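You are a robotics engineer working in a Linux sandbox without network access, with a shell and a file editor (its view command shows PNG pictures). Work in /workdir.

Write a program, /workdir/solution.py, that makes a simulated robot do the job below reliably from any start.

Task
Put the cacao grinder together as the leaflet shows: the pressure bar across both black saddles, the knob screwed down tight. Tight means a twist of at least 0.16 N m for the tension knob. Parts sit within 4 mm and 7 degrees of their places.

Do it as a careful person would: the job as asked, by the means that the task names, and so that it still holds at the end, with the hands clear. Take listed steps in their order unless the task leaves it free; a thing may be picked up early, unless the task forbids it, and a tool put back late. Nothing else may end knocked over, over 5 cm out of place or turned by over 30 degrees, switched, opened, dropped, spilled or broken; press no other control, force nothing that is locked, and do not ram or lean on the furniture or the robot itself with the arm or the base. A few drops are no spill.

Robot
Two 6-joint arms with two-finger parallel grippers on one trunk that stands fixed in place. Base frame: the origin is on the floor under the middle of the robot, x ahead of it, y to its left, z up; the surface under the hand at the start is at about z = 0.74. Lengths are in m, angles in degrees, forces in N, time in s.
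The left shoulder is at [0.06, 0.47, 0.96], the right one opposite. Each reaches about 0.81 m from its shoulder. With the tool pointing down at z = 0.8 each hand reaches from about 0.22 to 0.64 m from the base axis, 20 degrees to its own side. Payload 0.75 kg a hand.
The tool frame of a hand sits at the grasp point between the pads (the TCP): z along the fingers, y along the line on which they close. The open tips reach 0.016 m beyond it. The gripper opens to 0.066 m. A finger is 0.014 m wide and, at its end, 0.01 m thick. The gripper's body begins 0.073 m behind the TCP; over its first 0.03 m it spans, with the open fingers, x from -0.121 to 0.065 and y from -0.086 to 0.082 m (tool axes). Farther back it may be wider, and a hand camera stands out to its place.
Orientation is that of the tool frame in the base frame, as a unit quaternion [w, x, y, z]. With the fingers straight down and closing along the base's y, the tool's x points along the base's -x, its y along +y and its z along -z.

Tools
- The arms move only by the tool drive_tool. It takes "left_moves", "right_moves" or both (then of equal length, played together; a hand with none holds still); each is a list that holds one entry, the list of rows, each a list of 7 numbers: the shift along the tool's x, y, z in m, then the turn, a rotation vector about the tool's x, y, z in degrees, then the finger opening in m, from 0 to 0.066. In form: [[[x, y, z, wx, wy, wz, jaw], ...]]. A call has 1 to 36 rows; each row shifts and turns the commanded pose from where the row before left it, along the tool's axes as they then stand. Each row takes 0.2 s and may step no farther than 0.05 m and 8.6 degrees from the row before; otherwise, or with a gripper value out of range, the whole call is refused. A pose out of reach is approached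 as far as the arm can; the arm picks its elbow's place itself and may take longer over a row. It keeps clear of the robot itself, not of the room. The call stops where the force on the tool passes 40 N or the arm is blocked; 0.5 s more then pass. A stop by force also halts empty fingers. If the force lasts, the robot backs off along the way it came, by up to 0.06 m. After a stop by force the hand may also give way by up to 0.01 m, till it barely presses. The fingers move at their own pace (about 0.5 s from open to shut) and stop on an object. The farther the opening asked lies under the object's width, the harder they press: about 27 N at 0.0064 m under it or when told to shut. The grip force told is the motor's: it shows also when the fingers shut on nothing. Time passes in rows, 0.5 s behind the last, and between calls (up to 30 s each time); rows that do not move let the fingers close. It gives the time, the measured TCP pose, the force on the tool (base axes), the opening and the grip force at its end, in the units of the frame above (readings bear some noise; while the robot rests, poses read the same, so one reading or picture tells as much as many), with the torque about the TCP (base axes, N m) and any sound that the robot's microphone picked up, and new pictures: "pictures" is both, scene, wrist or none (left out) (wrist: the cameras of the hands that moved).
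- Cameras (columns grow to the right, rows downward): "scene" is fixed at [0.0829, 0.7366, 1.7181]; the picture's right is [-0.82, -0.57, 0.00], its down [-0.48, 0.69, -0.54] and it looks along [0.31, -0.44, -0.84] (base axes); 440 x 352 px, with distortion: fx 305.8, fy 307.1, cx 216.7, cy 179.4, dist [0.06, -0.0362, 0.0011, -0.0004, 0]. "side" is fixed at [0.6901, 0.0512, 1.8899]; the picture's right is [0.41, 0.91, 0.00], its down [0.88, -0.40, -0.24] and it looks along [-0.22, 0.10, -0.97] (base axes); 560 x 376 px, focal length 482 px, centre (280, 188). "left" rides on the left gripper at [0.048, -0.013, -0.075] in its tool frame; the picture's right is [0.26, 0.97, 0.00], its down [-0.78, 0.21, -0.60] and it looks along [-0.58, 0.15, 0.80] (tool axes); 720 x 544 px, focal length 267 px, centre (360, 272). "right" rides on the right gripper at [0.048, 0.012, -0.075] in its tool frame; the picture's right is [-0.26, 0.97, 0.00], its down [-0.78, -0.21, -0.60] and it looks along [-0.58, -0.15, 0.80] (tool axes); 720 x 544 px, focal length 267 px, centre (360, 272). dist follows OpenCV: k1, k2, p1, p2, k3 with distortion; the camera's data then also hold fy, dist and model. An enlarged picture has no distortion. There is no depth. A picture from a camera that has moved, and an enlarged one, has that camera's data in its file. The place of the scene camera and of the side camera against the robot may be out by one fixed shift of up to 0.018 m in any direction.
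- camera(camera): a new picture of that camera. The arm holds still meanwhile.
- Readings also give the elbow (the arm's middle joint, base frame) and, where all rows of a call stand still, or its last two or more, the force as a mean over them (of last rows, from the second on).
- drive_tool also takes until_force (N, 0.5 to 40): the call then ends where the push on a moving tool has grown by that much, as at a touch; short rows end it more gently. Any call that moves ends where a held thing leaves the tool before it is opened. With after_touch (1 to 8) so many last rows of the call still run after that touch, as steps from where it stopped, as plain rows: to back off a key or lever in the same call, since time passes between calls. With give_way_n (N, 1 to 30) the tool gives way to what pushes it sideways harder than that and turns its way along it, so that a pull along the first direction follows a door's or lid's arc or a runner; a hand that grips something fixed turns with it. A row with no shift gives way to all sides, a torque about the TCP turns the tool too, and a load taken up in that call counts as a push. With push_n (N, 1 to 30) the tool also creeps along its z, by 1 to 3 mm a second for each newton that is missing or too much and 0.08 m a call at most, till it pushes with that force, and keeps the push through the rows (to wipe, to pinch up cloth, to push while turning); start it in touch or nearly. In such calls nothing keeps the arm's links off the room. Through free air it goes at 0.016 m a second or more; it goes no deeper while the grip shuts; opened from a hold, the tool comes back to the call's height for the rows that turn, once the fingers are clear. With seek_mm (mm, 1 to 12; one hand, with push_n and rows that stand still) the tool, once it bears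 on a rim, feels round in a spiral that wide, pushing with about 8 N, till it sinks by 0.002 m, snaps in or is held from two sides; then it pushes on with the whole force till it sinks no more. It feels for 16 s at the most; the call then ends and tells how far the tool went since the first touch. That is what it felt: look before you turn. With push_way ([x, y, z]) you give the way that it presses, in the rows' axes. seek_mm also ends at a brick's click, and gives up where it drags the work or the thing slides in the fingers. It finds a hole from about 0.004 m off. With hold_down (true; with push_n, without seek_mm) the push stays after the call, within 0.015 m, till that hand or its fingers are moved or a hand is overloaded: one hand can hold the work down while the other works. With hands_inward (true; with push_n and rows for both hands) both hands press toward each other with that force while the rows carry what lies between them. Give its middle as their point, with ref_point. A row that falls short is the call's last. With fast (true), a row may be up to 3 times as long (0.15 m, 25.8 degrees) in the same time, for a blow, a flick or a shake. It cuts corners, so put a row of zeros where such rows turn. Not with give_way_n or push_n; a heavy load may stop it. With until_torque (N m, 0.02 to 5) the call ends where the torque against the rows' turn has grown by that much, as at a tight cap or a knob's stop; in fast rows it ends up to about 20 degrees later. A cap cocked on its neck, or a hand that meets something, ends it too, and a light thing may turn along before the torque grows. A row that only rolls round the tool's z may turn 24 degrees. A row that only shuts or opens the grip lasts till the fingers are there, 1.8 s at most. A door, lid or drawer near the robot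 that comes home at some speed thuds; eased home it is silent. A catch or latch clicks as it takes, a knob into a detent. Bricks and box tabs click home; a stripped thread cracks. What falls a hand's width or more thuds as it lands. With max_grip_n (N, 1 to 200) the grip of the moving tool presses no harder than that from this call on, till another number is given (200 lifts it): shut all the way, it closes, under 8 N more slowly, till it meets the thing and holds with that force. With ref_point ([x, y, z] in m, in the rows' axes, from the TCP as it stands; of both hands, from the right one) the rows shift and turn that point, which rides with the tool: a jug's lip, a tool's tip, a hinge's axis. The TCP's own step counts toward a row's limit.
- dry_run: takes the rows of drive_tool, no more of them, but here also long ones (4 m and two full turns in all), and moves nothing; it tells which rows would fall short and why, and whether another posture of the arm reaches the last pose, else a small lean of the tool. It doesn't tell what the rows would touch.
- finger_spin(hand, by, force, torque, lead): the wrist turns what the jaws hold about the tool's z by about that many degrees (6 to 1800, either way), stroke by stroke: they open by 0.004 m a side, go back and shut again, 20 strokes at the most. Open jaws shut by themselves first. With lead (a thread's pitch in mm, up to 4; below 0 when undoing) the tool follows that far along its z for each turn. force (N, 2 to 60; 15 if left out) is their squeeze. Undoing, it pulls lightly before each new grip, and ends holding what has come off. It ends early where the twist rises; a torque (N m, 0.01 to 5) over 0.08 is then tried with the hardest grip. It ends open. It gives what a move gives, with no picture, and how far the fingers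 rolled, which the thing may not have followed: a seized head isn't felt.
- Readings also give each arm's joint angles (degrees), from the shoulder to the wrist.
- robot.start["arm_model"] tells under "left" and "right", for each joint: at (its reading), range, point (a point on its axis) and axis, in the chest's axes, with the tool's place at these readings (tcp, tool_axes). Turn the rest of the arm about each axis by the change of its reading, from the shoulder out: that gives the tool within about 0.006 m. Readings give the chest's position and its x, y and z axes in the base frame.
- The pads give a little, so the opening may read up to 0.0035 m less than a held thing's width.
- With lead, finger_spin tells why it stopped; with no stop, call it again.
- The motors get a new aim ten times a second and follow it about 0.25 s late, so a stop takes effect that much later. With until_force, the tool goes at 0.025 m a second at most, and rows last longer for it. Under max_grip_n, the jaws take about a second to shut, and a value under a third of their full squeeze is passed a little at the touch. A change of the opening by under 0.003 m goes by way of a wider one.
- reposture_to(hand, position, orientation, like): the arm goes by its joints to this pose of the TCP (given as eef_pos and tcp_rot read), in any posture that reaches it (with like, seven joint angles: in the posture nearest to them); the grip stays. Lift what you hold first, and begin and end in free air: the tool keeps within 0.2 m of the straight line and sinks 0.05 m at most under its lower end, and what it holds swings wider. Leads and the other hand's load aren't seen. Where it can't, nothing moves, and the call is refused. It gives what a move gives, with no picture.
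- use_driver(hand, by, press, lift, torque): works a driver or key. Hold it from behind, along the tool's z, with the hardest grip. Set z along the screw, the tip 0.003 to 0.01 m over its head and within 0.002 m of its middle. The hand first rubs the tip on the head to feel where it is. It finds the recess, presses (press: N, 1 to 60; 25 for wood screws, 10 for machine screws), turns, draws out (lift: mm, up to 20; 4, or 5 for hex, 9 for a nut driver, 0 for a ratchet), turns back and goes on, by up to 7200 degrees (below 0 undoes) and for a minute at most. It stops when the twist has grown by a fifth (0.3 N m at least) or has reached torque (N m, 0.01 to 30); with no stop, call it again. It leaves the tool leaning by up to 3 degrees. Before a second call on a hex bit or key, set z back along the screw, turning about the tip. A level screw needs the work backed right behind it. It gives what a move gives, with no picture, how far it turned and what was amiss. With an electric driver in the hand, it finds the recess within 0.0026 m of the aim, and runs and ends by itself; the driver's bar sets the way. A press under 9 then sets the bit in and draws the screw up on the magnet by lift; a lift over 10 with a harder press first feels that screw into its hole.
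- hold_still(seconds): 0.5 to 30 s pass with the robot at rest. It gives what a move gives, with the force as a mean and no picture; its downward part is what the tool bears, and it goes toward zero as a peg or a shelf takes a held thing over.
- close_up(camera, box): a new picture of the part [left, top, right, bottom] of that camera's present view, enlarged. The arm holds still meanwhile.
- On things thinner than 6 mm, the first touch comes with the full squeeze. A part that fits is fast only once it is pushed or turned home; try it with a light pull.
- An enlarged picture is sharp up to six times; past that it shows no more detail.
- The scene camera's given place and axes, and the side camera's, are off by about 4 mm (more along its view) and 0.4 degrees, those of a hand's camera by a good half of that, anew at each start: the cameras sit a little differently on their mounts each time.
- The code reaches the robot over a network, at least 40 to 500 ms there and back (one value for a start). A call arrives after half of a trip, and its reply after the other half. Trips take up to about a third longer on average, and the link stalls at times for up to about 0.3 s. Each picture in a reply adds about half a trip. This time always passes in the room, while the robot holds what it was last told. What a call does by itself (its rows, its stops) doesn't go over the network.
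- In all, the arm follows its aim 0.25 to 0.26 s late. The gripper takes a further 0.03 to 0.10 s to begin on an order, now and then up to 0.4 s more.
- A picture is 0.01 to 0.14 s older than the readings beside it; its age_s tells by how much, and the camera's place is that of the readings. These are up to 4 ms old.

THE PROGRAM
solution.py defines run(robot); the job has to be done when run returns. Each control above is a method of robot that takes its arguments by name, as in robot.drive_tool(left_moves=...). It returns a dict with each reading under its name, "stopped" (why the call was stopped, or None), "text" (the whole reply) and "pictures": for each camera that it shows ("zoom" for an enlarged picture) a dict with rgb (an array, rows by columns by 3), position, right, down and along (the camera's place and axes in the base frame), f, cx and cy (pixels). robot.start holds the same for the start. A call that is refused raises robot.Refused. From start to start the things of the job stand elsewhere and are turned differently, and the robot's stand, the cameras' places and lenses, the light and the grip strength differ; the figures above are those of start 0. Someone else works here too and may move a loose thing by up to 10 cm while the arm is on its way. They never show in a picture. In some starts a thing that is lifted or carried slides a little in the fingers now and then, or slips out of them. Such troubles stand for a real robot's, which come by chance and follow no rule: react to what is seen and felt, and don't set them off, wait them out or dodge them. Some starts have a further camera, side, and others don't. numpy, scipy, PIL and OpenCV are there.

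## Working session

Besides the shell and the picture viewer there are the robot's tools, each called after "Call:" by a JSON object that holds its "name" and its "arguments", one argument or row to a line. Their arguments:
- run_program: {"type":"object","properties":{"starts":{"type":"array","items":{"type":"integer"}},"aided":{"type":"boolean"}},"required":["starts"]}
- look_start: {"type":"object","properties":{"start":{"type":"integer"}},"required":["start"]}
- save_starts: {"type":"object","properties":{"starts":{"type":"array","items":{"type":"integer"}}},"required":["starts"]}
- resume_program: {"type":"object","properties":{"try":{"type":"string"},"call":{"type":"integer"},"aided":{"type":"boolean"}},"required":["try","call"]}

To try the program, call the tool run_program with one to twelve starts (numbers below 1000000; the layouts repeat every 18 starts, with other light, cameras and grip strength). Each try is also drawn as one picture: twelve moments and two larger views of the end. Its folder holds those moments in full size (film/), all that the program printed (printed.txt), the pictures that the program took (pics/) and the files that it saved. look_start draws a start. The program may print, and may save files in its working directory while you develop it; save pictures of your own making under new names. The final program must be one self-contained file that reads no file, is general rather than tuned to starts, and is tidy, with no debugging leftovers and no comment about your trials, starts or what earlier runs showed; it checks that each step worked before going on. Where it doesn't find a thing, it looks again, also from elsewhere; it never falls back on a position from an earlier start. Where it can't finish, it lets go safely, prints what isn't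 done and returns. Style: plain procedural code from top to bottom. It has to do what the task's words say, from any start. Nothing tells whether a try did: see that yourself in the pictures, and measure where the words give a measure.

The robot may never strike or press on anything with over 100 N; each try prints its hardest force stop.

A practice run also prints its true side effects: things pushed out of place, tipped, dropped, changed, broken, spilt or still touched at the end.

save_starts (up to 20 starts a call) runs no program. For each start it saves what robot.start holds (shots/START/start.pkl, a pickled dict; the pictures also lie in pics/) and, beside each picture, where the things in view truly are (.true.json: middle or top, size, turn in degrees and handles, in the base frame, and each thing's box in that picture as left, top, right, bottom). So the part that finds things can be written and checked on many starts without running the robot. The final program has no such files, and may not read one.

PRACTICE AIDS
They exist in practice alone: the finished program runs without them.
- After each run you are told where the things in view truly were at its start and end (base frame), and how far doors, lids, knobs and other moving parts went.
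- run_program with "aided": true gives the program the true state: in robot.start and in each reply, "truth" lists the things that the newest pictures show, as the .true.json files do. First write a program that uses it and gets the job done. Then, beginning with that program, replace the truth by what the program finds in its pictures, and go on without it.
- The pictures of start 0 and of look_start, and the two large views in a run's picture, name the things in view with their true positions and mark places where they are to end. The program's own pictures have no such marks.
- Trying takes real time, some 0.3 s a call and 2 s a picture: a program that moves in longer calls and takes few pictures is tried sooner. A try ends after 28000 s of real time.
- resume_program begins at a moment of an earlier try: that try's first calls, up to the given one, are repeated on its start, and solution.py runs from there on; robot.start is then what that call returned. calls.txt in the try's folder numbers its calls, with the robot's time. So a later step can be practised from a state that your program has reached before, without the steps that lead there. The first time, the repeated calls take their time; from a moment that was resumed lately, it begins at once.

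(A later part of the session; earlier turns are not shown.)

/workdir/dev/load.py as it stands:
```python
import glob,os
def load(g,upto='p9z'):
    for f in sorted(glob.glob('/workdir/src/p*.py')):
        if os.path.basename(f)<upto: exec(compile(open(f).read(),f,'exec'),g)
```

```bash
cd /workdir; cat src/p8_act.py
```

```text
# ---------------------------------------------------------------- moving about

HOVER = 0.05
ROUND = ("drum", "ring", "seat", "spring", "knob")


def heights_to_joints(arm, T, heights):
    path = [joints_for(arm, shift(z=height) @ T) for height in heights]
    return [q for q in path if q is not None]


def climb(arm, T):
    """Poses in steps straight up from T, drawn in toward the shoulder where that is out of reach."""
    inward = unit((SHOULDER * [1, arm["side"], 1] - T[:3, 3]) * [1, 1, 0])
    poses = [T]
    while poses[-1][2, 3] < 1.15:
        options = np.array([frame(p=0.02 * UP + pull * inward) @ poses[-1] for pull in np.arange(0, 0.04, 0.002)])
        good = within_limits(rough_joints(arm, options))
        if not good.any():
            break
        poses.append(options[good.argmax()])
    return poses


def carried_points(arm):
    points = hand_points(round(max(arm["jaw"], arm["opening"]) / MM))
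    if arm["held"]:
        points = np.vstack([points, np.float32(carry(arm["hold"], part_points(arm["held"]["name"])))])
    return points


def line_clearance(arm, room, a, b):
    """The clearance of the hand, its load and the forearm while the joints go straight from a to b."""
    q = np.linspace(a, b, int(np.abs(a - b) @ [1, 1, 1, 0.4, 0.4, 0.2]) + 2)
    poses = np.array([shift(z=-0.01) @ tool_pose(arm, angles, np.zeros(6)) for angles in q])
    if not within_limits(q[1:-1]).all():
        return 0
    return min(clearance_at(room, poses, carried_points(arm)).min(), forearm_clearance(room, arm, poses, q).min())


def ready_joints(arm):
    return solve(arm["side"], frame(DOWN, (0.3, 0.47 * arm["side"], 1.1)))


def route(arm, room, T):
    """Joint angles that lead up from where the hand is, across above everything, and down to T; None if there are none."""
    ends = [climb(arm, tool_pose(arm)), climb(arm, T)]
    joints = [[joints_for(arm, pose) for pose in poses] for poses in ends]
    if any(q is None for q in joints[0] + joints[1]):
        return None
    free = [clearance_at(room, shift(z=-0.01) @ np.array(poses), carried_points(arm)) for poses in ends]
    for needed, detour in itertools.product((20, 12, 5), (False, True)):
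        for height in np.arange(0.78, 1.17, 0.03):
            i, j = (next((k for k, pose in enumerate(poses) if pose[2, 3] >= height and room_at[k] >= needed), len(poses) - 1)
                    for poses, room_at in zip(ends, free))
            corners = [joints[0][i], joints[1][j]]
            if detour:
                corners.insert(1, np.r_[np.mean(corners, 0)[0], ready_joints(arm)[1:5], np.mean(corners, 0)[5]])
            if all(line_clearance(arm, room, a, b) >= needed for a, b in zip(corners, corners[1:])):
                return joints[0][1:i + 1] + corners[1:] + joints[1][:j + 1][::-1]
    return None


def travel(arm, things, T):
    """Takes the hand to T and lets it come to rest. Tells whether it got there."""
    now = tool_pose(arm)
    if gap(shift(z=T[2, 3] - now[2, 3]) @ now, T) < (3 * MM, 3) and gap(now, T)[1] < 3:
        path = heights_to_joints(arm, T, np.linspace(now[2, 3] - T[2, 3], 0, 4)[1:])
    else:
        path = route(arm, make_room(things, [arm["held"]]), T)
    return path is not None and follow(arm, path, 0.6 if arm["load"] > 0.3 else 1.0, rest=3)


def park(arm, things):
    if np.abs(arm["q"] - ready_joints(arm)).max() > 8:
        travel(arm, things, tool_pose(arm, ready_joints(arm)))


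def move_vertically(arm, T, pace=0.4, rest=0, free=True):
    """Takes the hand to T, which lies above or below it."""
    drop = tool_pose(arm)[2, 3] - T[2, 3]
    heights = np.linspace(drop, 0, int(abs(drop) / 0.015) + 3)
    path = heights_to_joints(arm, T, heights)
    if arm["load"] == MASSES["drum"]:
        places = (T @ arm["hold"])[:3, 3] + np.outer(heights, UP)
        path = (heavy_path(arm, upright(tool_pose(arm) @ arm["hold"], 0), places, arm["hold"]) or [path])[0]
    return follow(arm, path[1:], pace, rest, free)


def set_jaw(arm, opening):
    arm["jaw"] = float(np.clip(opening, 0, OPEN))
    send(arm, [], rest=2)


# ---------------------------------------------------------------- looking closely

def take_picture(arm, points=None):
    """A view from where the hand rests, enlarged around the points if there are any."""
    size = np.array(arm["lens"]["rgb"].shape[1::-1])
    box = np.r_[0, 0, size]
    if points is not None:
        pixels = project({**arm["lens"], "pose": tool_pose(arm) @ camera_mount(arm)}, points).clip(0, size)
        half = size / 2 * np.clip(((np.ptp(pixels, axis=0) + 40) / size).max(), 1 / 6, 1)
        centre = np.clip((pixels.min(0) + pixels.max(0)) / 2, half, size - half)
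        box = np.r_[centre - half, centre + half]
    return hand_view(arm, arm["robot"].close_up(camera=arm["hand"], box=box.round().astype(int).tolist())["pictures"]["zoom"])


def corners_of(thing):
    return carry(thing["pose"], thing["shape"]["corners"])


def all_but(things, *left_out):
    return [thing for thing in things if not any(thing is other for other in left_out) and thing["name"] != "board"]


def enough(thing):
    """The share of its edges that must be found for a thing to count as seen."""
    return 0.25 if thing["name"] == "runner" else 0.42


def refit(thing, views, things, prior, reach):
    """The best pose near the thing's supposed one, and the share of its edges found there."""
    scene, blockers = placed([thing]), placed(all_but(things, thing))
    starts = [np.eye(4)] + [slide for _, slide in slide_search(views[0], scene, 2 * reach, blockers)]
    motion, share, _ = max((fit(views, scene, prior, reach, blockers, start) for start in starts), key=lambda found: found[1])
    return motion @ thing["pose"], share


def check_lying(thing, views, things):
    """Corrects the pose of a loose thing. Gives the pose in which this camera sees it, or None."""
    board = named(things, "board")[0]
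    share, seen = fit_lying(thing["shape"], thing["pose"], views, board, placed(all_but(things, thing)), 5 * MM)
    if share < enough(thing):
        return None
    put_at(thing, seen, board)
    centre = carry(seen, thing["shape"]["middle"])
    sight, off = centre - views[0]["pose"][:3, 3], centre[2] - middle(thing)[2]
    along_sight = sight / sight[2] * (np.clip(off, -1.5 * MM, 1.5 * MM) - off)
    return frame(p=along_sight + off * UP) @ thing["pose"]


def check_hold(arm, views, things):
    """Corrects how the part sits between the pads. Tells whether it is seen there."""
    thing, tool = arm["held"], views[0]["tool"]
    thing["pose"] = tool @ arm["hold"]
    pose, share = refit(thing, views, things, spread((2, 0.4, 2), (1.5, 5, 1.5), tool[:3, :3]), 2.5 * MM)
    if share > enough(thing):
        thing["pose"], arm["hold"] = pose, inv(tool) @ pose
    return share > enough(thing)


def check_carrier(carrier, views, things):
    """Corrects the pose of the base or the cradle, with all that sits on it. Tells whether it is seen."""
    riders = [thing for thing in things if thing.get("seated") and
              (carrier["name"] == "base" or thing["name"] in ("cradle", "runner", "saddle", "scraper"))]
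    firm = [carrier] + named(riders, "drum")
    prior = spread((2, 2, 0.6), (0.15, 0.15, 1)) if carrier["name"] == "base" else spread((2, 2, 0.6), (0.5, 0.5, 3))
    motion, share, _ = fit(views, placed(firm), prior, 3 * MM, placed(all_but(things, *firm)))
    if share > 0.4:
        for thing in all_but(riders, carrier) + [carrier]:
            thing["pose"] = motion @ thing["pose"]
    return share > 0.4


# ---------------------------------------------------------------- picking and placing

def pick_up(plan, things):
    """Takes the thing as planned. Gives what went wrong, or None."""
    arm, thing = plan["arm"], plan["thing"]
    thing["pose"] = plan["from"]
    lift = lift_to_clear(make_room(things, [thing]), thing["name"], thing["pose"])
    hover = shift(z=max(HOVER, lift + 0.02)) @ thing["pose"] @ plan["grip"]
    roomy = clearance_at(make_room(things), [hover], hand_points(66))[0] >= 5
    arm["jaw"] = OPEN if roomy else min(OPEN, plan["width"] + SPARE)
    if not travel(arm, things, hover):
        return "no way to it"
    seen = check_lying(thing, [take_picture(arm, corners_of(thing))], things)
    if seen is None:
        return "not there"
    if thing["name"] in ROUND + ("runner",) and thing["name"] != "knob":
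        seen = seen @ turn(z=rotvec(inv(seen) @ plan["from"])[2])
    tool = seen @ plan["grip"]
    if gap(tool, plan["from"] @ plan["grip"])[0] > 4 * MM or gap(tool, plan["from"] @ plan["grip"])[1] > 6:
        return "lies otherwise"
    arm["jaw"] = min(OPEN, plan["width"] + SPARE)
    move_vertically(arm, shift(z=0.016) @ tool)
    settle(arm, shift(z=0.016) @ tool, PAD, 1.5 * MM, 4 * MM, 2)
    move_vertically(arm, shift(z=0.001) @ tool, 0.15, free=False)
    settle(arm, tool, PAD, 1.0 * MM, 0.8 * MM, 4)
    arm["hold"] = inv(tool_pose(arm)) @ seen
    set_jaw(arm, 0)
    if abs(arm["opening"] + 1.5 * MM - plan["width"]) > 4 * MM:
        set_jaw(arm, plan["width"] + SPARE)
        move_vertically(arm, hover, rest=3)
        return "missed"
    grip = inv(arm["hold"])
    square_on = frame(swing(grip[:3, 1], plan["grip"][:3, 1]) @ grip[:3, :3])
    square_on[:3, 3] = carry(grip, PAD) - square_on[:3, :3] @ PAD
    square_on = square_on @ shift(y=(plan["grip"][:3, 3] - square_on[:3, 3]) @ square_on[:3, 1])
    arm["hold"], arm["held"], arm["load"] = inv(square_on), thing, MASSES.get(thing["name"], 0.02)
    thing["seated"] = False
    return None if thing["name"] == "drum" or move_vertically(arm, hover, 0.25) else "slipped"


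def above(arm, target, height):
    """The tool's pose that holds the part this high above the target.

    A round part keeps its present turn. A saddle keeps out from the cradle's hub till its legs are past it."""
    if arm["held"]["name"] in ROUND:
        target = target @ turn(z=rotvec(inv(target) @ tool_pose(arm) @ arm["hold"])[2])
    return frame(p=height * UP + arm["outward"] * np.interp(height, (0.02, 0.028), (0.6 * MM, 3 * MM))) @ target @ inv(arm["hold"])


def height_above(arm, target, point):
    return -offset(arm, above(arm, target, 0), point)[2]


def lower(arm, target, point):
    """Lowers the held part toward the target in short steps. Gives the height above it at which the part ends."""
    height, trail = height_above(arm, target, point), 0.0
    while True:
        aim = max(height - 9 * MM, 0)
        through = move_vertically(arm, above(arm, target, aim - trail), 0.12, free=False)
        height = height_above(arm, target, point)
        if not through or height < 1.2 * MM or height > aim + 4 * MM or aim == 0:
            return height
        trail = np.clip(trail + 0.5 * (height - aim), -2 * MM, 3 * MM)


def feel_in(arm):
    """Lets the held part feel for its hole with a light push, and pushes it home."""
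    down = read_pose(arm, arm["reply"])[:3, :3].T @ -UP
    take_readings(arm, arm["robot"].drive_tool(**{arm["hand"] + "_moves": [[[0.0] * 6 + [arm["jaw"]]] * 2]},
                                               push_n=8, seek_mm=4, push_way=down.tolist()))
    sync(arm, arm["q"])


def put_down(plan, things):
    """Carries the held part to its target, lowers it there and lets go. Gives what went wrong, or None."""
    arm, thing, target = plan["arm"], plan["thing"], plan["to"]
    carrier = seats(thing["name"], things)[1]
    room = make_room(things, [thing])
    lift = lift_to_clear(room, thing["name"], target)
    if thing["name"] == "drum":
        start = tool_pose(arm) @ arm["hold"]
        found = heavy_path(arm, start, drum_places(room, start, target), arm["hold"])
        if not found or not follow(arm, found[0], 0.6, rest=3):
            return "not carried"
    elif not travel(arm, things, shift(z=lift + 0.012) @ target @ inv(arm["hold"])):
        return "not carried"
    on_carrier = inv(carrier["pose"]) @ target
    thing["pose"] = tool_pose(arm) @ arm["hold"]
    views = [take_picture(arm, np.vstack([corners_of(thing), corners_of(thing) - 0.03 * UP]))]
    check_hold(arm, views, things)
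    if plan["final"] and thing["name"] != "drum":
        check_carrier(carrier, views + [take_picture(arm)], things)
        target = carrier["pose"] @ on_carrier
    feet = carry(target, thing["shape"]["corners"])
    point = carry(arm["hold"] @ inv(target), np.r_[carry(target, thing["shape"]["middle"])[:2], feet[:, 2].min()])
    arm["outward"] = unit((target[:3, 3] - carrier["pose"][:3, 3]) * [1, 1, 0]) * (thing["name"] == "saddle" and plan["final"])
    move_vertically(arm, above(arm, target, lift + MM), 0.15)
    settle(arm, above(arm, target, lift + MM), point, 0.7 * MM, 3 * MM, 3, 8 if thing["name"] in ROUND else 1)
    if lower(arm, target, point) > 3 * MM:
        feel_in(arm)
    thing["pose"] = tool_pose(arm) @ arm["hold"]
    if height_above(arm, target, point) > 4 * MM:
        return f"stuck {height_above(arm, target, point) / MM:.1f}"
    target = above(arm, target, -LET_GO_ABOVE.get(thing["name"], 0) * plan["final"]) @ arm["hold"]
    thing["pose"], thing["seated"] = target, plan["final"]
    arm["held"] = None
    set_jaw(arm, plan["width"] + SPARE)
    arm["load"] = 0.0
    move_vertically(arm, shift(z=max(HOVER, lift + 0.012)) @ tool_pose(arm))
    set_jaw(arm, OPEN)
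    pose, share = refit(thing, [take_picture(arm, corners_of(thing))], things, spread(2, 3), 3 * MM)
    plan["seen"] = inv(target) @ pose, share
    if share > enough(thing) and thing["name"] in ("cradle", "runner"):
        thing["pose"] = pose
    return None
```

```bash
cd /workdir; cat src/p5_calib.py; cat dev/driver.py dev/harness.py
```

```text
# ---------------------------------------------------------------- looking, and calibrating the arms by what they see
# A thing is a dict with its name, shape and pose. A sighting is a thing's pose in a view's camera frame.

TABLE, BOARD_TOP = 0.740, 0.754


@functools.cache
def fingers(opening, grown):
    return model(*finger(1, opening, grown), *finger(-1, opening, grown))


def place_view(view):
    """Sets the pose of a hand camera's view from its arm's calibration."""
    view["tool"] = tool_pose(view["arm"], view["q"], view["torque"])
    view["pose"] = view["tool"] @ camera_mount(view["arm"])
    view["blockers"] = [(fingers(round(view["opening"] / MM), 1.0), view["tool"])]
    return view


def hand_view(arm, picture):
    return place_view({**make_view(picture), "arm": arm, "q": arm["q"], "opening": arm["opening"],
                       "torque": gravity_torque(arm, arm["q"])})


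def find_fingers(arm, views):
    """Corrects the camera's place in the hand by where the dark fingers stand in these pictures of one zoom."""
    shape = fingers(round(views[0]["opening"] / MM, 1), 0.0)
    tips = {**shape, "edges": shape["edges"][shape["edges"][:, 2] > -0.03]}
    bright = {**views[0], "rgb": np.sort([view["rgb"] for view in views], axis=0)[-2], "pose": arm["eye"],
              "blockers": [], "blurred": {}}
    start = slide_search(bright, [(tips, np.eye(4))], 6 * MM)[0][1]
    motion, share, _ = fit([bright], [(tips, np.eye(4))], spread(4, 0.1), 3 * MM, start=start, pivot=np.zeros(3))
    if share > 0.5:
        arm["eye"] = shift(*-motion[:3, 3]) @ arm["eye"]


def middle(thing):
    return carry(thing["pose"], thing["shape"]["middle"])


def placed(things):
    return [(thing["shape"], thing["pose"]) for thing in things]


def both_axes(R):
    return np.kron(np.eye(2), R[:3, :3])


def leverage(T, point):
    """How a small step of the frame T, along its own axes, shifts and turns a point that rides with it."""
    slopes = both_axes(T)
    slopes[:3, 3:] = np.cross(T[:3, :3].T, point - T[:3, 3]).T
    return slopes


def sighting(view, thing, others, reach):
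    """Finds the thing in the view, up to reach (m) from where it is expected; None if it doesn't show well."""
    scene, blockers = placed([thing]), placed(other for other in others if other is not thing)
    if len(seen_edges(view, scene, blockers + view["blockers"], 100)[0]) < 40:
        return None
    prior, starts = spread(2 * reach / MM, 0.6 + 0.08 * reach / MM), [np.eye(4)]
    if reach > 8 * MM:
        turns = [nudge(np.r_[0, 0, 0, 0, 0, angle], middle(thing)) for angle in np.array([-1.5, 0, 1.5]) * reach]
        starts = [slide @ T for T in turns
                  for _, slide in slide_search(view, [(thing["shape"], T @ thing["pose"])], reach, blockers)]
    motion, share, info = max((fit([view], scene, prior, min(reach, 12 * MM), blockers, start, most=250)
                               for start in starts), key=lambda result: result[1], default=(None, 0, None))
    if share < 0.45:
        return None
    axes = both_axes(view["pose"])
    blur = inv(info - prior + spread(300, 60)) + inv(spread(0.25, 0.08))
    return {"view": view, "thing": thing, "seen": inv(view["pose"]) @ motion @ thing["pose"], "share": share,
            "weight": np.linalg.cholesky(axes.T @ inv(blur) @ axes).T}


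def calibrate(arms, things, sightings):
    """Adjusts the arms' errors and the poses of the things, which stand upright on the board, to fit the sightings."""
    cuts = np.cumsum([0] + [24] * len(arms) + [6] * len(things))
    columns = {id(owner): np.arange(a, b) for owner, a, b in zip(arms + things, cuts, cuts[1:])}
    radians = np.repeat([1, np.pi / 180], 3)[:, None]
    for softness in (30, 30, 15, 8, 5, 3, 3, 3):
        info, pull = np.zeros((cuts[-1], cuts[-1])), np.zeros(cuts[-1])
        for arm in arms:
            own = columns[id(arm)]
            info[own, own] = ERROR_SPREADS ** -2
            pull[own] = info[own, own] * (USUAL_ERRORS - arm["errors"])
        for thing in things:
            own, T = columns[id(thing)], thing["pose"]
            info[own, own] = np.diag(spread((300, 300, 0.5), (0.1, 0.1, 30)))
            pull[own] = info[own, own] * np.r_[0, 0, BOARD_TOP - T[2, 3], np.cross(T[:3, 2], UP)]
        for seen in sightings:
            view, thing = place_view(seen["view"]), seen["thing"]
            arm, T = view["arm"], view["pose"] @ seen["seen"]
            centre = carry(T, thing["shape"]["middle"])
            joints = jacobian(arm["side"], view["q"] + arm["errors"][:6], centre) * radians
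            stand, mount = leverage(frame(p=SHOULDER * [1, arm["side"], 1]), centre), leverage(view["pose"], centre)
            slopes = np.zeros((6, cuts[-1]))
            slopes[:, columns[id(arm)]] = np.hstack([joints, joints * view["torque"], stand, mount])
            slopes[:, columns[id(thing)]] = -np.eye(6)
            weight = seen["weight"] @ both_axes(view["pose"]).T
            miss = weight @ np.r_[middle(thing) - centre, np.radians(rotvec(thing["pose"] @ inv(T)))]
            seen["miss"] = norm(miss)
            trust = 1 / (1 + (seen["miss"] / softness) ** 2)
            info += trust * (weight @ slopes).T @ weight @ slopes
            pull += trust * (weight @ slopes).T @ miss
        step = np.linalg.solve(info, pull)
        for arm in arms:
            arm["errors"] = arm["errors"] + step[columns[id(arm)]]
        for thing in things:
            thing["pose"] = nudge(step[columns[id(thing)]], middle(thing)) @ thing["pose"]
    return inv(info)
import sys; sys.path.insert(0,'/workdir/dev')
from load import load; load(globals()); exec(open('/workdir/dev/harness.py').read())
FROM=None; UPTO=3
def run(robot):
    robot=Proxy(robot); first=0
    if FROM: arms,things,more=restore(robot,FROM); first=more['step']
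    else: arms,things=preloaded(robot)
    for k,name in list(enumerate(STEPS))[first:UPTO]:
        checkpoint(arms,things,step=k)
        for attempt in range(5):
            goals,_=seats(name,things)
            p=min((plan_move(arms,things,x,goals) for x in named(things,name) if not x.get('seated')),key=lambda p:p['cost'])
            if not np.isfinite(p['cost']): log('NO PLAN',name); return
            log('PLAN',name,p['arm']['hand'],round(p['cost'],1),'final',p['final'],'tilt',tilt(p['from']@p['grip']),tilt(p['to']@p['grip']),'w',round(p['width']*1000))
            [park(a,things) for a in arms if a is not p['arm']]
            r=pick_up(p,things); log('pick',r)
            if r: continue
            r=put_down(p,things); log('put',r,r or (d6(p['seen'][0]),round(p['seen'][1],2)))
            if r: return
            if p['final']: break
    checkpoint(arms,things,step=UPTO)
"""Dev harness: logging, checkpoints. exec'd into solution's globals after src."""
import pickle,os,time,sys
np.set_printoptions(precision=2,suppress=True,linewidth=200)
LOG=open('log.txt','w'); CALLS=[0]; NOW=[0.0]; PIC=[0]; LAST={}
def log(*a): print(f'[{CALLS[0]} {NOW[0]:.0f}]',*a,file=LOG,flush=True)
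class Proxy:
    def __init__(s,r): s._r=r; s.start=r.start; s.Refused=r.Refused
    def __getattr__(s,n):
        f=getattr(s._r,n)
        def g(**k):
            CALLS[0]+=1; r=f(**k); NOW[0]=r.get('t',NOW[0])
            if r.get('truth'): LAST['truth']=r['truth']
            if r.get('stopped'): log('STOPPED',n,r['stopped'])
            t=r.get('text','')
            for line in t.split('\n'):
                if 'sound' in line or 'heard' in line or 'microphone' in line: log('SOUND',line)
            return r
        return g
def d6(T,p=None):
    p=np.zeros(3) if p is None else p
    return f'{((carry(T,p)-p)*1000).round(1)} {rotvec(T).round(1)}'
def overlay(tag,views,scenes,blockers=()):
    for v in views:
        im=v['rgb'].copy()
        for scene,col in scenes:
            P,_,_,_=seen_edges(v,scene,list(blockers)+v.get('blockers',[]),500)
            for u in project(v,P): cv2.circle(im,(int(u[0]*16),int(u[1]*16)),12,col,-1,cv2.LINE_AA,4)
        os.makedirs('ov',exist_ok=True); PIC[0]+=1; cv2.imwrite(f'ov/{CALLS[0]:03d}_{PIC[0]}_{tag}.jpg',im[...,::-1],[1,88])
def wrap(name):
    def deco(f):
        real=globals()[name]; globals()[name]=lambda *a,**k:f(real,*a,**k)
    return deco
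def strip(t): return {k:v for k,v in t.items() if k not in('top',) and (k!='shape' or t['name']=='leaflet')}
def dump_case(tag,views,things,**more):
    os.makedirs('cases',exist_ok=True)
    V=[{'jpg':cv2.imencode('.png',v['rgb'])[1],**{k:v[k] for k in('pose','f','centre','tool','opening','q','torque')},'hand':v['arm']['hand']} for v in views]
    pickle.dump((V,[strip(t) for t in things],more),open(f'cases/{CALLS[0]:03d}_{tag}.pkl','wb'))
@wrap('refit')
def _(real,thing,views,things,prior,reach):
    pose,share=real(thing,views,things,prior,reach)
    log('  refit',thing['name'],d6(pose@inv(thing['pose']),middle(thing)),round(share,2)); return pose,share
@wrap('fit_lying')
def _(real,*a):
    r=real(*a); LAST['share']=r[0]; return r
@wrap('check_lying')
def _(real,thing,views,things):
    dump_case('lying_'+thing['name'],views,things,index=[t is thing for t in things].index(True))
    T=thing['pose']; r=real(thing,views,things)
    if r is not None: log('  lying',thing['name'],d6(r@inv(T),middle(thing)),'vs flat',d6(r@inv(thing['pose']),middle(thing)),round(LAST['share'],2))
    overlay('lying_'+thing['name'],views,[([(thing['shape'],T if r is None else r)],(255,0,255))],placed(all_but(things,thing))); return r
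@wrap('check_hold')
def _(real,arm,views,things):
    h=arm['hold']; dump_case('hold_'+arm['held']['name'],views,things,hold=h,index=[t is arm['held'] for t in things].index(True))
    r=real(arm,views,things); log('  hold change (tool axes)',d6(arm['hold']@inv(h),PAD),r)
    overlay('hold_'+arm['held']['name'],views,[(placed([arm['held']]),(255,0,255))]); return r
@wrap('check_carrier')
def _(real,carrier,views,things):
    T=carrier['pose']; dump_case('carrier',views,things); r=real(carrier,views,things); log('  carrier',carrier['name'],d6(carrier['pose']@inv(T),T[:3,3]+0.15*UP*(carrier['name']=='base')),r)
    overlay('carrier',views,[(placed([carrier]+[t for t in things if t.get('seated') and t is not carrier]),(0,255,255))],placed(all_but(things))); return r
@wrap('settle')
def _(real,arm,T,point,*a,**k):
    e=lambda:((carry(tool_pose(arm),point)-carry(T,point))*1000).round(1)
    e0,c=e(),CALLS[0]; r=real(arm,T,point,*a,**k); log('  settle',e0,'->',e(),rotvec(tool_pose(arm)@inv(T)).round(1),CALLS[0]-c); return r
@wrap('move_vertically')
def _(real,arm,T,*a,**k):
    r=real(arm,T,*a,**k); log('   vert z',round(T[2,3]*1000,1),((carry(tool_pose(arm),PAD)-carry(T,PAD))*1000).round(1),'F',arm['reply'][arm['hand']+'_wrist_force'],'w',round(arm['opening']*1000,1),'lag',(arm['aim']-arm['q']).round(1)); return r
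@wrap('set_jaw')
def _(real,arm,o):
    r=real(arm,o); log('  jaw',round(o*1000,1),round(arm['opening']*1000,1),arm['reply'][arm['hand']+'_gripper_force']); return r
@wrap('travel')
def _(real,arm,things,T):
    r=real(arm,things,T); log('  travel',arm['hand'],r,d6(tool_pose(arm)@inv(T),T[:3,3]),'q',arm['q'].round()); return r
@wrap('lower')
def _(real,arm,target,point):
    r=real(arm,target,point); log('  lower',(-offset(arm,above(arm,target,0),point)*[1e3,1e3,1e3,1,1,1]).round(1),'F',arm['reply'][arm['hand']+'_wrist_force']); LAST['lower']=target,point; return r
@wrap('feel_in')
def _(real,arm):
    r=real(arm); target,point=LAST['lower']; log('  felt',(-offset(arm,above(arm,target,0),point)*[1e3,1e3,1e3,1,1,1]).round(1),'w',round(arm['opening']*1000,1)); return r
def checkpoint(arms,things,**more):
    os.makedirs('cp',exist_ok=True)
    A=[{k:v for k,v in a.items() if k not in('robot','reply','held')} for a in arms]
    pickle.dump((A,[strip(t) for t in things],more,CALLS[0]),open(f'cp/{CALLS[0]}.pkl','wb')); log('CHECKPOINT',CALLS[0],more)
def restore(robot,path):
    A,things,more,CALLS[0]=pickle.load(open(path,'rb'))
    for t in things: t.setdefault('shape',SHAPES.get(t['name']))
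    for a in A: a.update(robot=robot,held=None)
    return A,things,more
def preloaded(robot):
    s=int(os.getcwd().split('start')[-1]); E,P=pickle.load(open(f'/workdir/dev/cal/{s}.pkl','rb')); X=pickle.load(open(f'/workdir/dev/cal/pre{s}.pkl','rb'))
    arms=[make_arm(robot,h) for h in('left','right')]
    for a in arms: a.update(X[0][a['hand']]); sync(a,ready_joints(a))
    things=X[1]
    for t in things: t.setdefault('shape',SHAPES.get(t['name']))
    return arms,things
def tilt(T): return round(np.degrees(np.arccos(min(1,-T[2,2]))))*(1 if T[2,0]>0 else -1)
```

```bash
cd /workdir; cat src/p6_find.py
```

```text
# ---------------------------------------------------------------- finding the things

CELL = 3 * MM
GRID = np.stack(np.meshgrid(np.arange(0.2, 0.85, CELL), np.arange(-0.5, 0.95, CELL), indexing="ij"), -1)
TONES = np.float32([[1 / 3, -0.5, 1], [1 / 3, 1, 0], [1 / 3, -0.5, -1]])
# The ways in which each kind of thing can lie: its tilt (a rotation vector), and after how many degrees about
# the vertical it looks the same again.
RESTS = {
    "ring": [((0, 0, 0), 1), ((40, 0, 0), 360)],
    "seat": [((0, 0, 0), 1), ((40, 0, 0), 360)],
    "spring": [((0, 0, 0), 1), ((90, 0, 0), 180)],
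    "knob": [((0, 0, 0), 72), ((180, 0, 0), 72), ((60, 0, 0), 360)],
    "runner": [((0, 90, 0), 180), ((25, 0, 0), 360)],
    "saddle": [((0, 0, 0), 180), ((180, 0, 0), 180), ((90, 0, 0), 360), ((0, 18, 0), 360)],
    "scraper": [((85, 0, 0), 360), ((0, 0, 0), 180), ((180, 0, 0), 180), ((0, 88, 0), 360), ((97, 0, 0), 360)],
    "bar": [((0, 0, 0), 180), ((90, 0, 0), 180)],
    "cradle": [((0, 0, 0), 180)], "drum": [((0, 0, 0), 1)], "base": [((0, 0, 0), 90)],
    "holder": [((0, 0, 0), 180)], "rest": [((0, 0, 0), 180)],
}


def make_thing(name, pose):
    return {"name": name, "shape": SHAPES[name], "pose": pose}


def named(things, *names):
    return [thing for thing in things if thing["name"] in names]


def forget_pictures(views, keep=6):
    """Frees the working copies of the pictures when they pile up."""
    if sum(bool(view["blurred"]) for view in views) > keep:
        for view in views:
            view["blurred"].clear()


def surface_at(board, points):
    local = carry(inv(board["pose"]), points)
    return np.where((np.abs(local[..., :2]) < board["shape"]["corners"].max(0)[:2]).all(-1), BOARD_TOP, TABLE)


def resting(shape, R, spot, surface):
    """The pose in which the shape, turned by R, lies on the surface with its middle over the spot."""
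    centre = R @ shape["middle"]
    return frame(R, (spot[0] - centre[0], spot[1] - centre[1], surface - (shape["corners"] @ R[2]).min()))


def upright(T, height):
    return frame(swing(T[:3, 2], UP) @ T[:3, :3], (*T[:2, 3], height))


def shows(view, points, things=()):
    """Which points lie in the picture with nothing known in front of them."""
    flat, eye = points.reshape(-1, 3), view["pose"][:3, 3]
    good = in_picture(view, project(view, flat)) & ((flat - eye) @ view["pose"][:3, 2] > 0.02)
    for shape, T in in_the_way(view["blockers"] + placed(things), eye, flat[good]):
        good[good] = first_hit(shape, T, eye, flat[good] - eye) > 1
    return good.reshape(points.shape[:-1])


def tones(view, pixels):
    """Brightness, greenness and warmth at these pixels; the table has (0, 0, 0) and the board a greenness of 1."""
    return (sample(blurred(view, 0.8), pixels) @ TONES - view["arm"]["grey"]) / view["arm"]["vivid"]


def from_above(view, height, things=()):
    """The picture's tones laid out at this height, and where they are valid."""
    points = np.dstack([GRID, np.broadcast_to(height, GRID.shape[:2])])
    sight = view["pose"][:3, 3] - points
    valid = (unit(sight)[..., 2] > 0.5) & (norm(sight, axis=-1) < 0.6)
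    valid[valid] = shows(view, points[valid], things)
    return tones(view, project(view, points)), cv2.erode(np.uint8(valid), np.ones((3, 3))) > 0


def smooth(image, sigma):
    return cv2.GaussianBlur(np.float32(image), (0, 0), sigma / CELL)


def mean_from_above(views, height, things=()):
    """The views' average tones from above, and how many views went into it."""
    total, count = 0, 0
    for view in views:
        image, valid = from_above(view, height, things)
        total, count = total + image * valid[..., None], count + valid
    return total / np.maximum(count, 1)[..., None], count


def balance_colours(arm, views):
    """Keeps how the two big surfaces, the grey table and the green board, look to this arm's camera."""
    arm["grey"], arm["vivid"] = 0, 1
    seen = np.vstack([image[valid & (GRID[..., 0] > 0.3)] for image, valid in (from_above(view, TABLE) for view in views)])
    green = seen[:, 1] > np.mean(np.percentile(seen[:, 1], [25, 92]))
    arm["grey"] = np.median(seen[~green], axis=0)
    arm["vivid"] = np.r_[1, [np.median(seen[green, 1]) - arm["grey"][1]] * 2]


def rough_spots(views):
    """Where the base, the drum and the cradle about are, told by their colours."""
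    image, count = mean_from_above(views, BOARD_TOP + 0.05)
    light, green, warm = np.moveaxis(image, -1, 0)
    near = smooth(green > 0.5, 0.08) > 0.15
    ways = np.radians(np.arange(0, 360, 15))
    around = [np.roll(smooth(light, 0.006), (round(0.088 / CELL * np.cos(a)), round(0.088 / CELL * np.sin(a))), (0, 1))
              for a in ways]
    spots = {}
    for name, score in (("cradle", smooth(-warm, 0.03)), ("base", np.percentile(around, 25, axis=0) - smooth(light, 0.025)),
                        ("drum", smooth(np.minimum(-light, 0.5) - 0.5 * np.abs(green), 0.04))):
        free = near & (GRID[..., 0] > 0.36) & (count > 0)
        for spot in spots.values():
            free &= norm(GRID - spot, axis=-1) > 0.15
        spots[name] = GRID[free][score[free].argmax()]
    return spots


def find_board(views, things):
    image, count = mean_from_above(views, BOARD_TOP, things)
    green = cv2.morphologyEx(np.uint8(image[..., 1] > 0.5), cv2.MORPH_OPEN, np.ones((4, 4)))
    for thing in things:
        green |= norm(GRID - thing["pose"][:2, 3], axis=-1) < 0.04
    _, labels, stats, _ = cv2.connectedComponentsWithStats(cv2.morphologyEx(green, cv2.MORPH_CLOSE, np.ones((15, 15))))
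    (x, y), sides, angle = cv2.minAreaRect(np.float32(GRID[labels == 1 + stats[1:, 4].argmax()]))
    board = make_thing("board", frame(rot(z=angle + 90 * (sides[0] < sides[1])), (x, y, BOARD_TOP)))
    board["pose"] = fit(views, placed([board]), spread((20, 20, 0.01), (0.001, 0.001, 3)), 0.012, placed(things))[0] @ board["pose"]
    return board


def map_big_things(arms, wide, sharp):
    """Finds the base, the drum, the cradle and the board, and calibrates the arms on them."""
    things = []
    for name, spot in rough_spots(wide).items():
        poses = [frame(rot(z=yaw), (*spot, BOARD_TOP)) for yaw in np.arange(0, RESTS[name][0][1], 10)]
        views = clear_views(wide, np.r_[spot, BOARD_TOP + 0.05], 0.07, [], 4)
        things.append(make_thing(name, max(poses, key=lambda T: sum(
            score for view in views for score, _ in slide_search(view, [(SHAPES[name], T)], 0.07)))))
    for reach, views in ((0.07, wide), (0.03, wide), (0.008, wide), (0.006, sharp), (0.003, sharp)):
        if len(things) == 3 and views is sharp:
            things.append(find_board(wide, things))
        sightings = []
        for view in views:
            sightings += filter(None, (sighting(view, thing, things, reach) for thing in things))
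            view["blurred"].clear()
        calibrate(arms, things, sightings)
        for view in wide + sharp:
            place_view(view)
    for thing in things:
        thing["pose"] = upright(thing["pose"], BOARD_TOP)
    return things, sightings


def stand_out(views, board, things):
    """How clearly each place on the table differs from the bare surface in all the views that show it."""
    height = surface_at(board, np.dstack([GRID, GRID[..., 0]]))
    total, count = 0.3 * np.log(0.1), 0.3
    for view in views:
        image, valid = from_above(view, height + 2 * MM, things + [board])
        for surface in (height == TABLE, height == BOARD_TOP):
            usual = np.median(image[surface & valid], axis=0) if (surface & valid).sum() > 300 else None
            valid &= ~surface | (usual is not None)
            image[surface] -= 0 if usual is None else usual
        bare = valid * np.exp(-norm(image / [0.6, 0.4, 0.6], axis=-1) ** 2)
        image -= smooth(image * bare[..., None], 0.025) / (smooth(bare, 0.025)[..., None] + 0.02)
        fine = image[..., 0] - smooth(image[..., 0], 0.004)
        odd = np.hypot(norm(image / [1.2, 1.2, 2.5], axis=-1), np.sqrt(smooth(fine ** 2 * valid, 0.003)) / 0.3)
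        total, count = total + valid * np.log(np.minimum(odd, 1) + 0.05), count + valid
    return np.exp(total / count), height


def clear_views(views, point, radius, things, count):
    """The sharpest views, from different places, in which the surroundings of the point are not hidden."""
    around = point + radius * np.array([(0, 0, 0), (1, 0, 0), (-1, 0, 0), (0, 1, 0), (0, -1, 0), (0, 0, 0.7)])
    worth = []
    for view in views:
        sight = view["pose"][:3, 3] - point
        sharpness = min(view["f"] / norm(sight), 5000) ** 0.5
        worth.append(shows(view, around, things).mean() ** 2 * sharpness * np.clip(unit(sight)[2] + 0.2, 0, 1))
    chosen = []
    for i in np.argsort(worth)[::-1]:
        if worth[i] > 0.3 * max(worth) and all(gap(views[i]["pose"], other["pose"])[0] > 0.02 for other in chosen):
            chosen.append(views[i])
    return chosen[:count]


def look_of(thing, views, others):
    """The middle tones of what the views show where the thing should be, and the spread of their brightness."""
    found = [np.zeros((1, 3))]
    for view in views:
        outline, eye = project(view, carry(thing["pose"], thing["shape"]["corners"])), view["pose"][:3, 3]
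        pixels = np.stack(np.meshgrid(*np.linspace(outline.min(0), outline.max(0), 24).T), -1).reshape(-1, 2)
        rays = pixel_rays(view, pixels)
        depth = first_hit(thing["shape"], thing["pose"], eye, rays)
        on = np.flatnonzero(depth < 9)
        on = on[shows(view, eye + rays[on] * depth[on, None], others)]
        found.append(tones(view, pixels[None])[0, on])
    found = np.vstack(found)
    return np.r_[np.median(found, axis=0), np.median(np.abs(found[:, 0] - np.median(found[:, 0])))]


def lying_prior():
    """What is known of a pose from its lying on the table, where it may lean on something."""
    return spread((10, 10, 4), (6, 6, 20))


def laid_flat(shape, T, board):
    """The pose close to T in which the shape lies flat on the board or the table; None if there is none."""
    faces = ConvexHull(shape["corners"]).equations[:, :3] @ T[:3, :3].T
    R, centre = swing(faces[faces[:, 2].argmin()], -UP) @ T[:3, :3], carry(T, shape["middle"])
    flat = resting(shape, R, centre, surface_at(board, centre))
    return flat if abs(carry(flat, shape["middle"])[2] - centre[2]) < 6 * MM and gap(flat, T)[1] < 15 else None


def fit_lying(shape, T, views, board, blockers, reach):
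    """The share of edges found and the pose in which a loose thing is seen; it lies flat unless it clearly doesn't."""
    results = []
    for pose, prior, bonus in ((T, lying_prior(), 0), (None, spread((8, 8, 1), (0.5, 0.5, 15)), 0.07)):
        pose = laid_flat(shape, results[0][2], board) if pose is None else pose
        if pose is not None:
            slides = [np.eye(4)] + [slide for _, slide in slide_search(views[0], [(shape, pose)], 2 * reach, blockers)]
            for slide in slides:
                motion, share, _ = fit(views, [(shape, pose)], prior, reach, blockers, slide)
                results.append((share + bonus, share, motion @ pose))
            results.sort(key=lambda result: -result[0])
    return results[0][1:]


def put_at(thing, T, board):
    """Sets the thing's pose, exactly on its surface if it lies on one."""
    flat = laid_flat(thing["shape"], T, board)
    askew = 10 if thing["name"] == "runner" else 4.5
    thing["pose"] = flat if flat is not None and gap(flat, T)[1] < askew else T


def identify(name, spot, reach, views, board, others):
    """The pose in which a thing of this kind near the spot best fits the views, and its share of edges found."""
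    shape, blockers, guesses = SHAPES[name], placed(others), []
    views = clear_views(views, spot + UP * 0.01, 0.6 * shape["reach"], others, 3)
    if not views:
        return 0.0, None
    eye = views[0]["pose"][:3, 3]
    for tilt, period in RESTS[name]:
        for yaw in np.arange(0, period, 15 if shape["reach"] < 0.05 else 10):
            R = rot(z=yaw) @ rot(*tilt)
            T = resting(shape, R, spot, spot[2])
            for score, slide in slide_search(views[0], [(shape, T)], reach, blockers, 2):
                sight = carry(slide @ T, shape["middle"]) - eye
                for surface in (BOARD_TOP, TABLE):
                    height = carry(T, shape["middle"])[2] + surface - spot[2]
                    at = eye + sight * (height - eye[2]) / sight[2]
                    if surface in surface_at(board, at + 0.012 * np.array([(1, 1, 0), (-1, -1, 0), (1, -1, 0), (-1, 1, 0)])):
                        guesses.append((score, resting(shape, R, at, surface)))
    guesses = [(score + sum(found[0] for view in views[1:] for found in slide_search(view, [(shape, T)], 4 * MM, blockers)), T)
               for score, T in sorted(guesses, key=lambda guess: -guess[0])[:16]]
    results = [(0.0, None)]
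    for _, T in sorted(guesses, key=lambda guess: -guess[0])[:4]:
        motion, share, _ = fit(views, [(shape, T)], lying_prior(), 6 * MM, blockers, most=150)
        results.append((share, motion @ T))
    share, T = max(results, key=lambda result: result[0])
    return fit_lying(shape, T, views, board, blockers, 3 * MM) if share > 0.2 else (share, T)


# Lowest and highest brightness, greenness and warmth of each kind of loose thing, and how many there are.
LOOKS = {
    "holder": ((-0.5, -0.4, 2), (0.6, 0.9, 4.4), 1), "rest": ((-0.5, -0.4, 2), (0.6, 0.9, 4.4), 1),
    "scraper": ((-1.2, -3, 3.5), (0.5, -0.9, 10), 2), "seat": ((-1.2, 1.1, 3.5), (0.6, 3.5, 11), 2),
    "bar": ((-0.1, -0.6, -1.4), (1.5, 0.5, 0.9), 1), "ring": ((0.1, -0.5, -1.2), (1.5, 0.6, 1), 1),
    "knob": ((-2, -0.5, -1.2), (-0.25, 0.4, 0.5), 1), "saddle": ((-2, -0.5, -1.2), (-0.2, 0.4, 0.5), 2),
    "runner": ((-1, -0.4, -0.7), (0.15, 0.35, 0.7), 2), "spring": ((-0.9, -0.3, -0.7), (0.3, 0.6, 0.7), 1),
}


def find_leaflet(odd, board):
    """The leaflet as an obstacle: the biggest patch behind the board, leaning away from the robot."""
    far = board["pose"][0, 3] + board["shape"]["corners"][:, 1].max()
    patch = np.uint8((odd > 0.15) & (GRID[..., 0] > far + 0.02))
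    patch = cv2.morphologyEx(cv2.morphologyEx(patch, cv2.MORPH_CLOSE, np.ones((3, 3))), cv2.MORPH_OPEN, np.ones((13, 13)))
    count, labels, stats, _ = cv2.connectedComponentsWithStats(patch)
    if count < 2:
        return []
    outline = cv2.convexHull(np.float32(GRID[labels == 1 + stats[1:, 4].argmax()]))[:, 0]
    corners = [(x + lean, y, TABLE + height) for x, y in outline for lean, height in ((0, 0), (0.075, 0.27))]
    return [{"name": "leaflet", "shape": model(hull(np.array(corners) / MM)), "pose": np.eye(4)}]


def promising_spots(odd, height, board, things):
    """The middles of the patches that stand out, clearest first, apart from what is known."""
    odd = smooth(cv2.morphologyEx(np.float32(odd), cv2.MORPH_OPEN, np.ones((3, 3))), 0.006)
    front = board["pose"][0, 3] - board["shape"]["corners"][:, 1].max()
    peaks = (odd >= cv2.dilate(odd, np.ones((7, 7)))) & (odd > 0.16) & (GRID[..., 0] > front - 0.015)
    spots = np.column_stack([GRID[peaks], height[peaks]])[np.argsort(-odd[peaks])]
    return [spot for spot in spots if not covered(spot, things)]


def covered(spot, things, margin=4 * MM):
    return any(cv2.pointPolygonTest(cv2.convexHull(np.float32(carry(T, shape["corners"])[:, :2])),
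                                    spot[:2].tolist(), True) > -margin for shape, T in placed(things))


def kinds_by_colour(spot, views, things):
    """The kinds whose colour shows around the spot."""
    patch = spot + 3 * MM * np.array([[(x, y, 1) for x in range(-3, 4) for y in range(-3, 4)]])
    seen = [tones(view, project(view, patch))[0] for view in clear_views(views, spot + UP * 0.005, 0.01, things, 3)]
    seen = np.vstack(seen) if seen else np.full((1, 3), np.inf)
    return [name for name, (low, high, _) in LOOKS.items()
            if ((seen + 0.15 > low) & (seen - 0.15 < high)).all(1).mean() > 0.08]


def try_kind(name, spot, views, board, things):
    """The thing of this kind that lies at the spot, if one fits there in shape and colour; else None."""
    share, T = identify(name, spot, 0.006 + SHAPES[name]["reach"], views, board, things)
    if share < (0.25 if name == "runner" else 0.38):
        return None
    thing = {**make_thing(name, T), "share": share}
    put_at(thing, T, board)
    look = look_of(thing, clear_views(views, middle(thing), 0.6 * thing["shape"]["reach"], things, 3), things)
    if name == "runner" and look[3] < 0.12 or not (LOOKS[name][0] < look[:3]).all() or not (look[:3] < LOOKS[name][1]).all():
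        return None
    return thing if covered(spot, [thing], 0.012) else None


def missing(things):
    return [name for name, (_, _, count) in LOOKS.items() if len(named(things, name)) < count]


def find_parts(wide, views, things):
    """Adds the missing things that the views show to the list: sure finds at once, then the best of the rest."""
    board = named(things, "board")[0]

    def others():
        return [thing for thing in things if thing is not board]

    def accept(thing):
        if thing["name"] in missing(things) and not any(overlap(thing, other) for other in others()):
            things.append(thing)

    for kinds in (set(LOOKS) - {"spring"}, set(LOOKS)):
        odd, height = stand_out(wide, board, others())
        if not named(things, "leaflet"):
            things += find_leaflet(odd, board)
        doubtful = []
        for spot in promising_spots(odd, height, board, others())[:40]:
            if kinds & set(missing(things)) and not covered(spot, others()):
                names = [name for name in kinds_by_colour(spot, views, others()) if name in kinds & set(missing(things))]
                found = sorted(filter(None, (try_kind(name, spot, views, board, others()) for name in names)), key=doubt)
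                if found and doubt(found[0]) < 0.4:
                    accept(found[0])
                doubtful += found
                forget_pictures(views, 8)
        for thing in sorted(doubtful, key=doubt):
            accept(thing)


def doubt(thing):
    """The share of a thing's edges that were not found; stone shows fewer."""
    return 1 - thing["share"] - 0.25 * (thing["name"] == "runner")


def overlap(thing, other):
    """Whether the two take up the same room, by a good part of the smaller one."""
    small, big = sorted((thing, other), key=lambda one: one["shape"]["reach"])
    points = carry(inv(big["pose"]) @ small["pose"], (small["shape"]["corners"] + small["shape"]["middle"]) / 2)
    planes = ConvexHull(big["shape"]["corners"]).equations
    return ((points @ planes[:, :3].T + planes[:, 3]).max(1) < 0).mean() > 0.3


def face_front(base, views, things):
    """Turns the base's frame so that the side with the red button is its front."""
    patch = MM * np.array([(x, -101, z) for x in range(30, 62, 3) for z in range(20, 60, 3)])
    redness = []
    for T in (base["pose"] @ turn(z=yaw) for yaw in (0, 90, 180, 270)):
        points = carry(T, patch)
        seen = [tones(view, project(view, points)[None])[0, shows(view, points, things)] for view in views]
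        redness.append((sum(((found[:, 2] > 2.5) & (found[:, 1] < -0.6)).sum() for found in seen), T))
    base["pose"] = max(redness, key=lambda pair: pair[0])[1]
```

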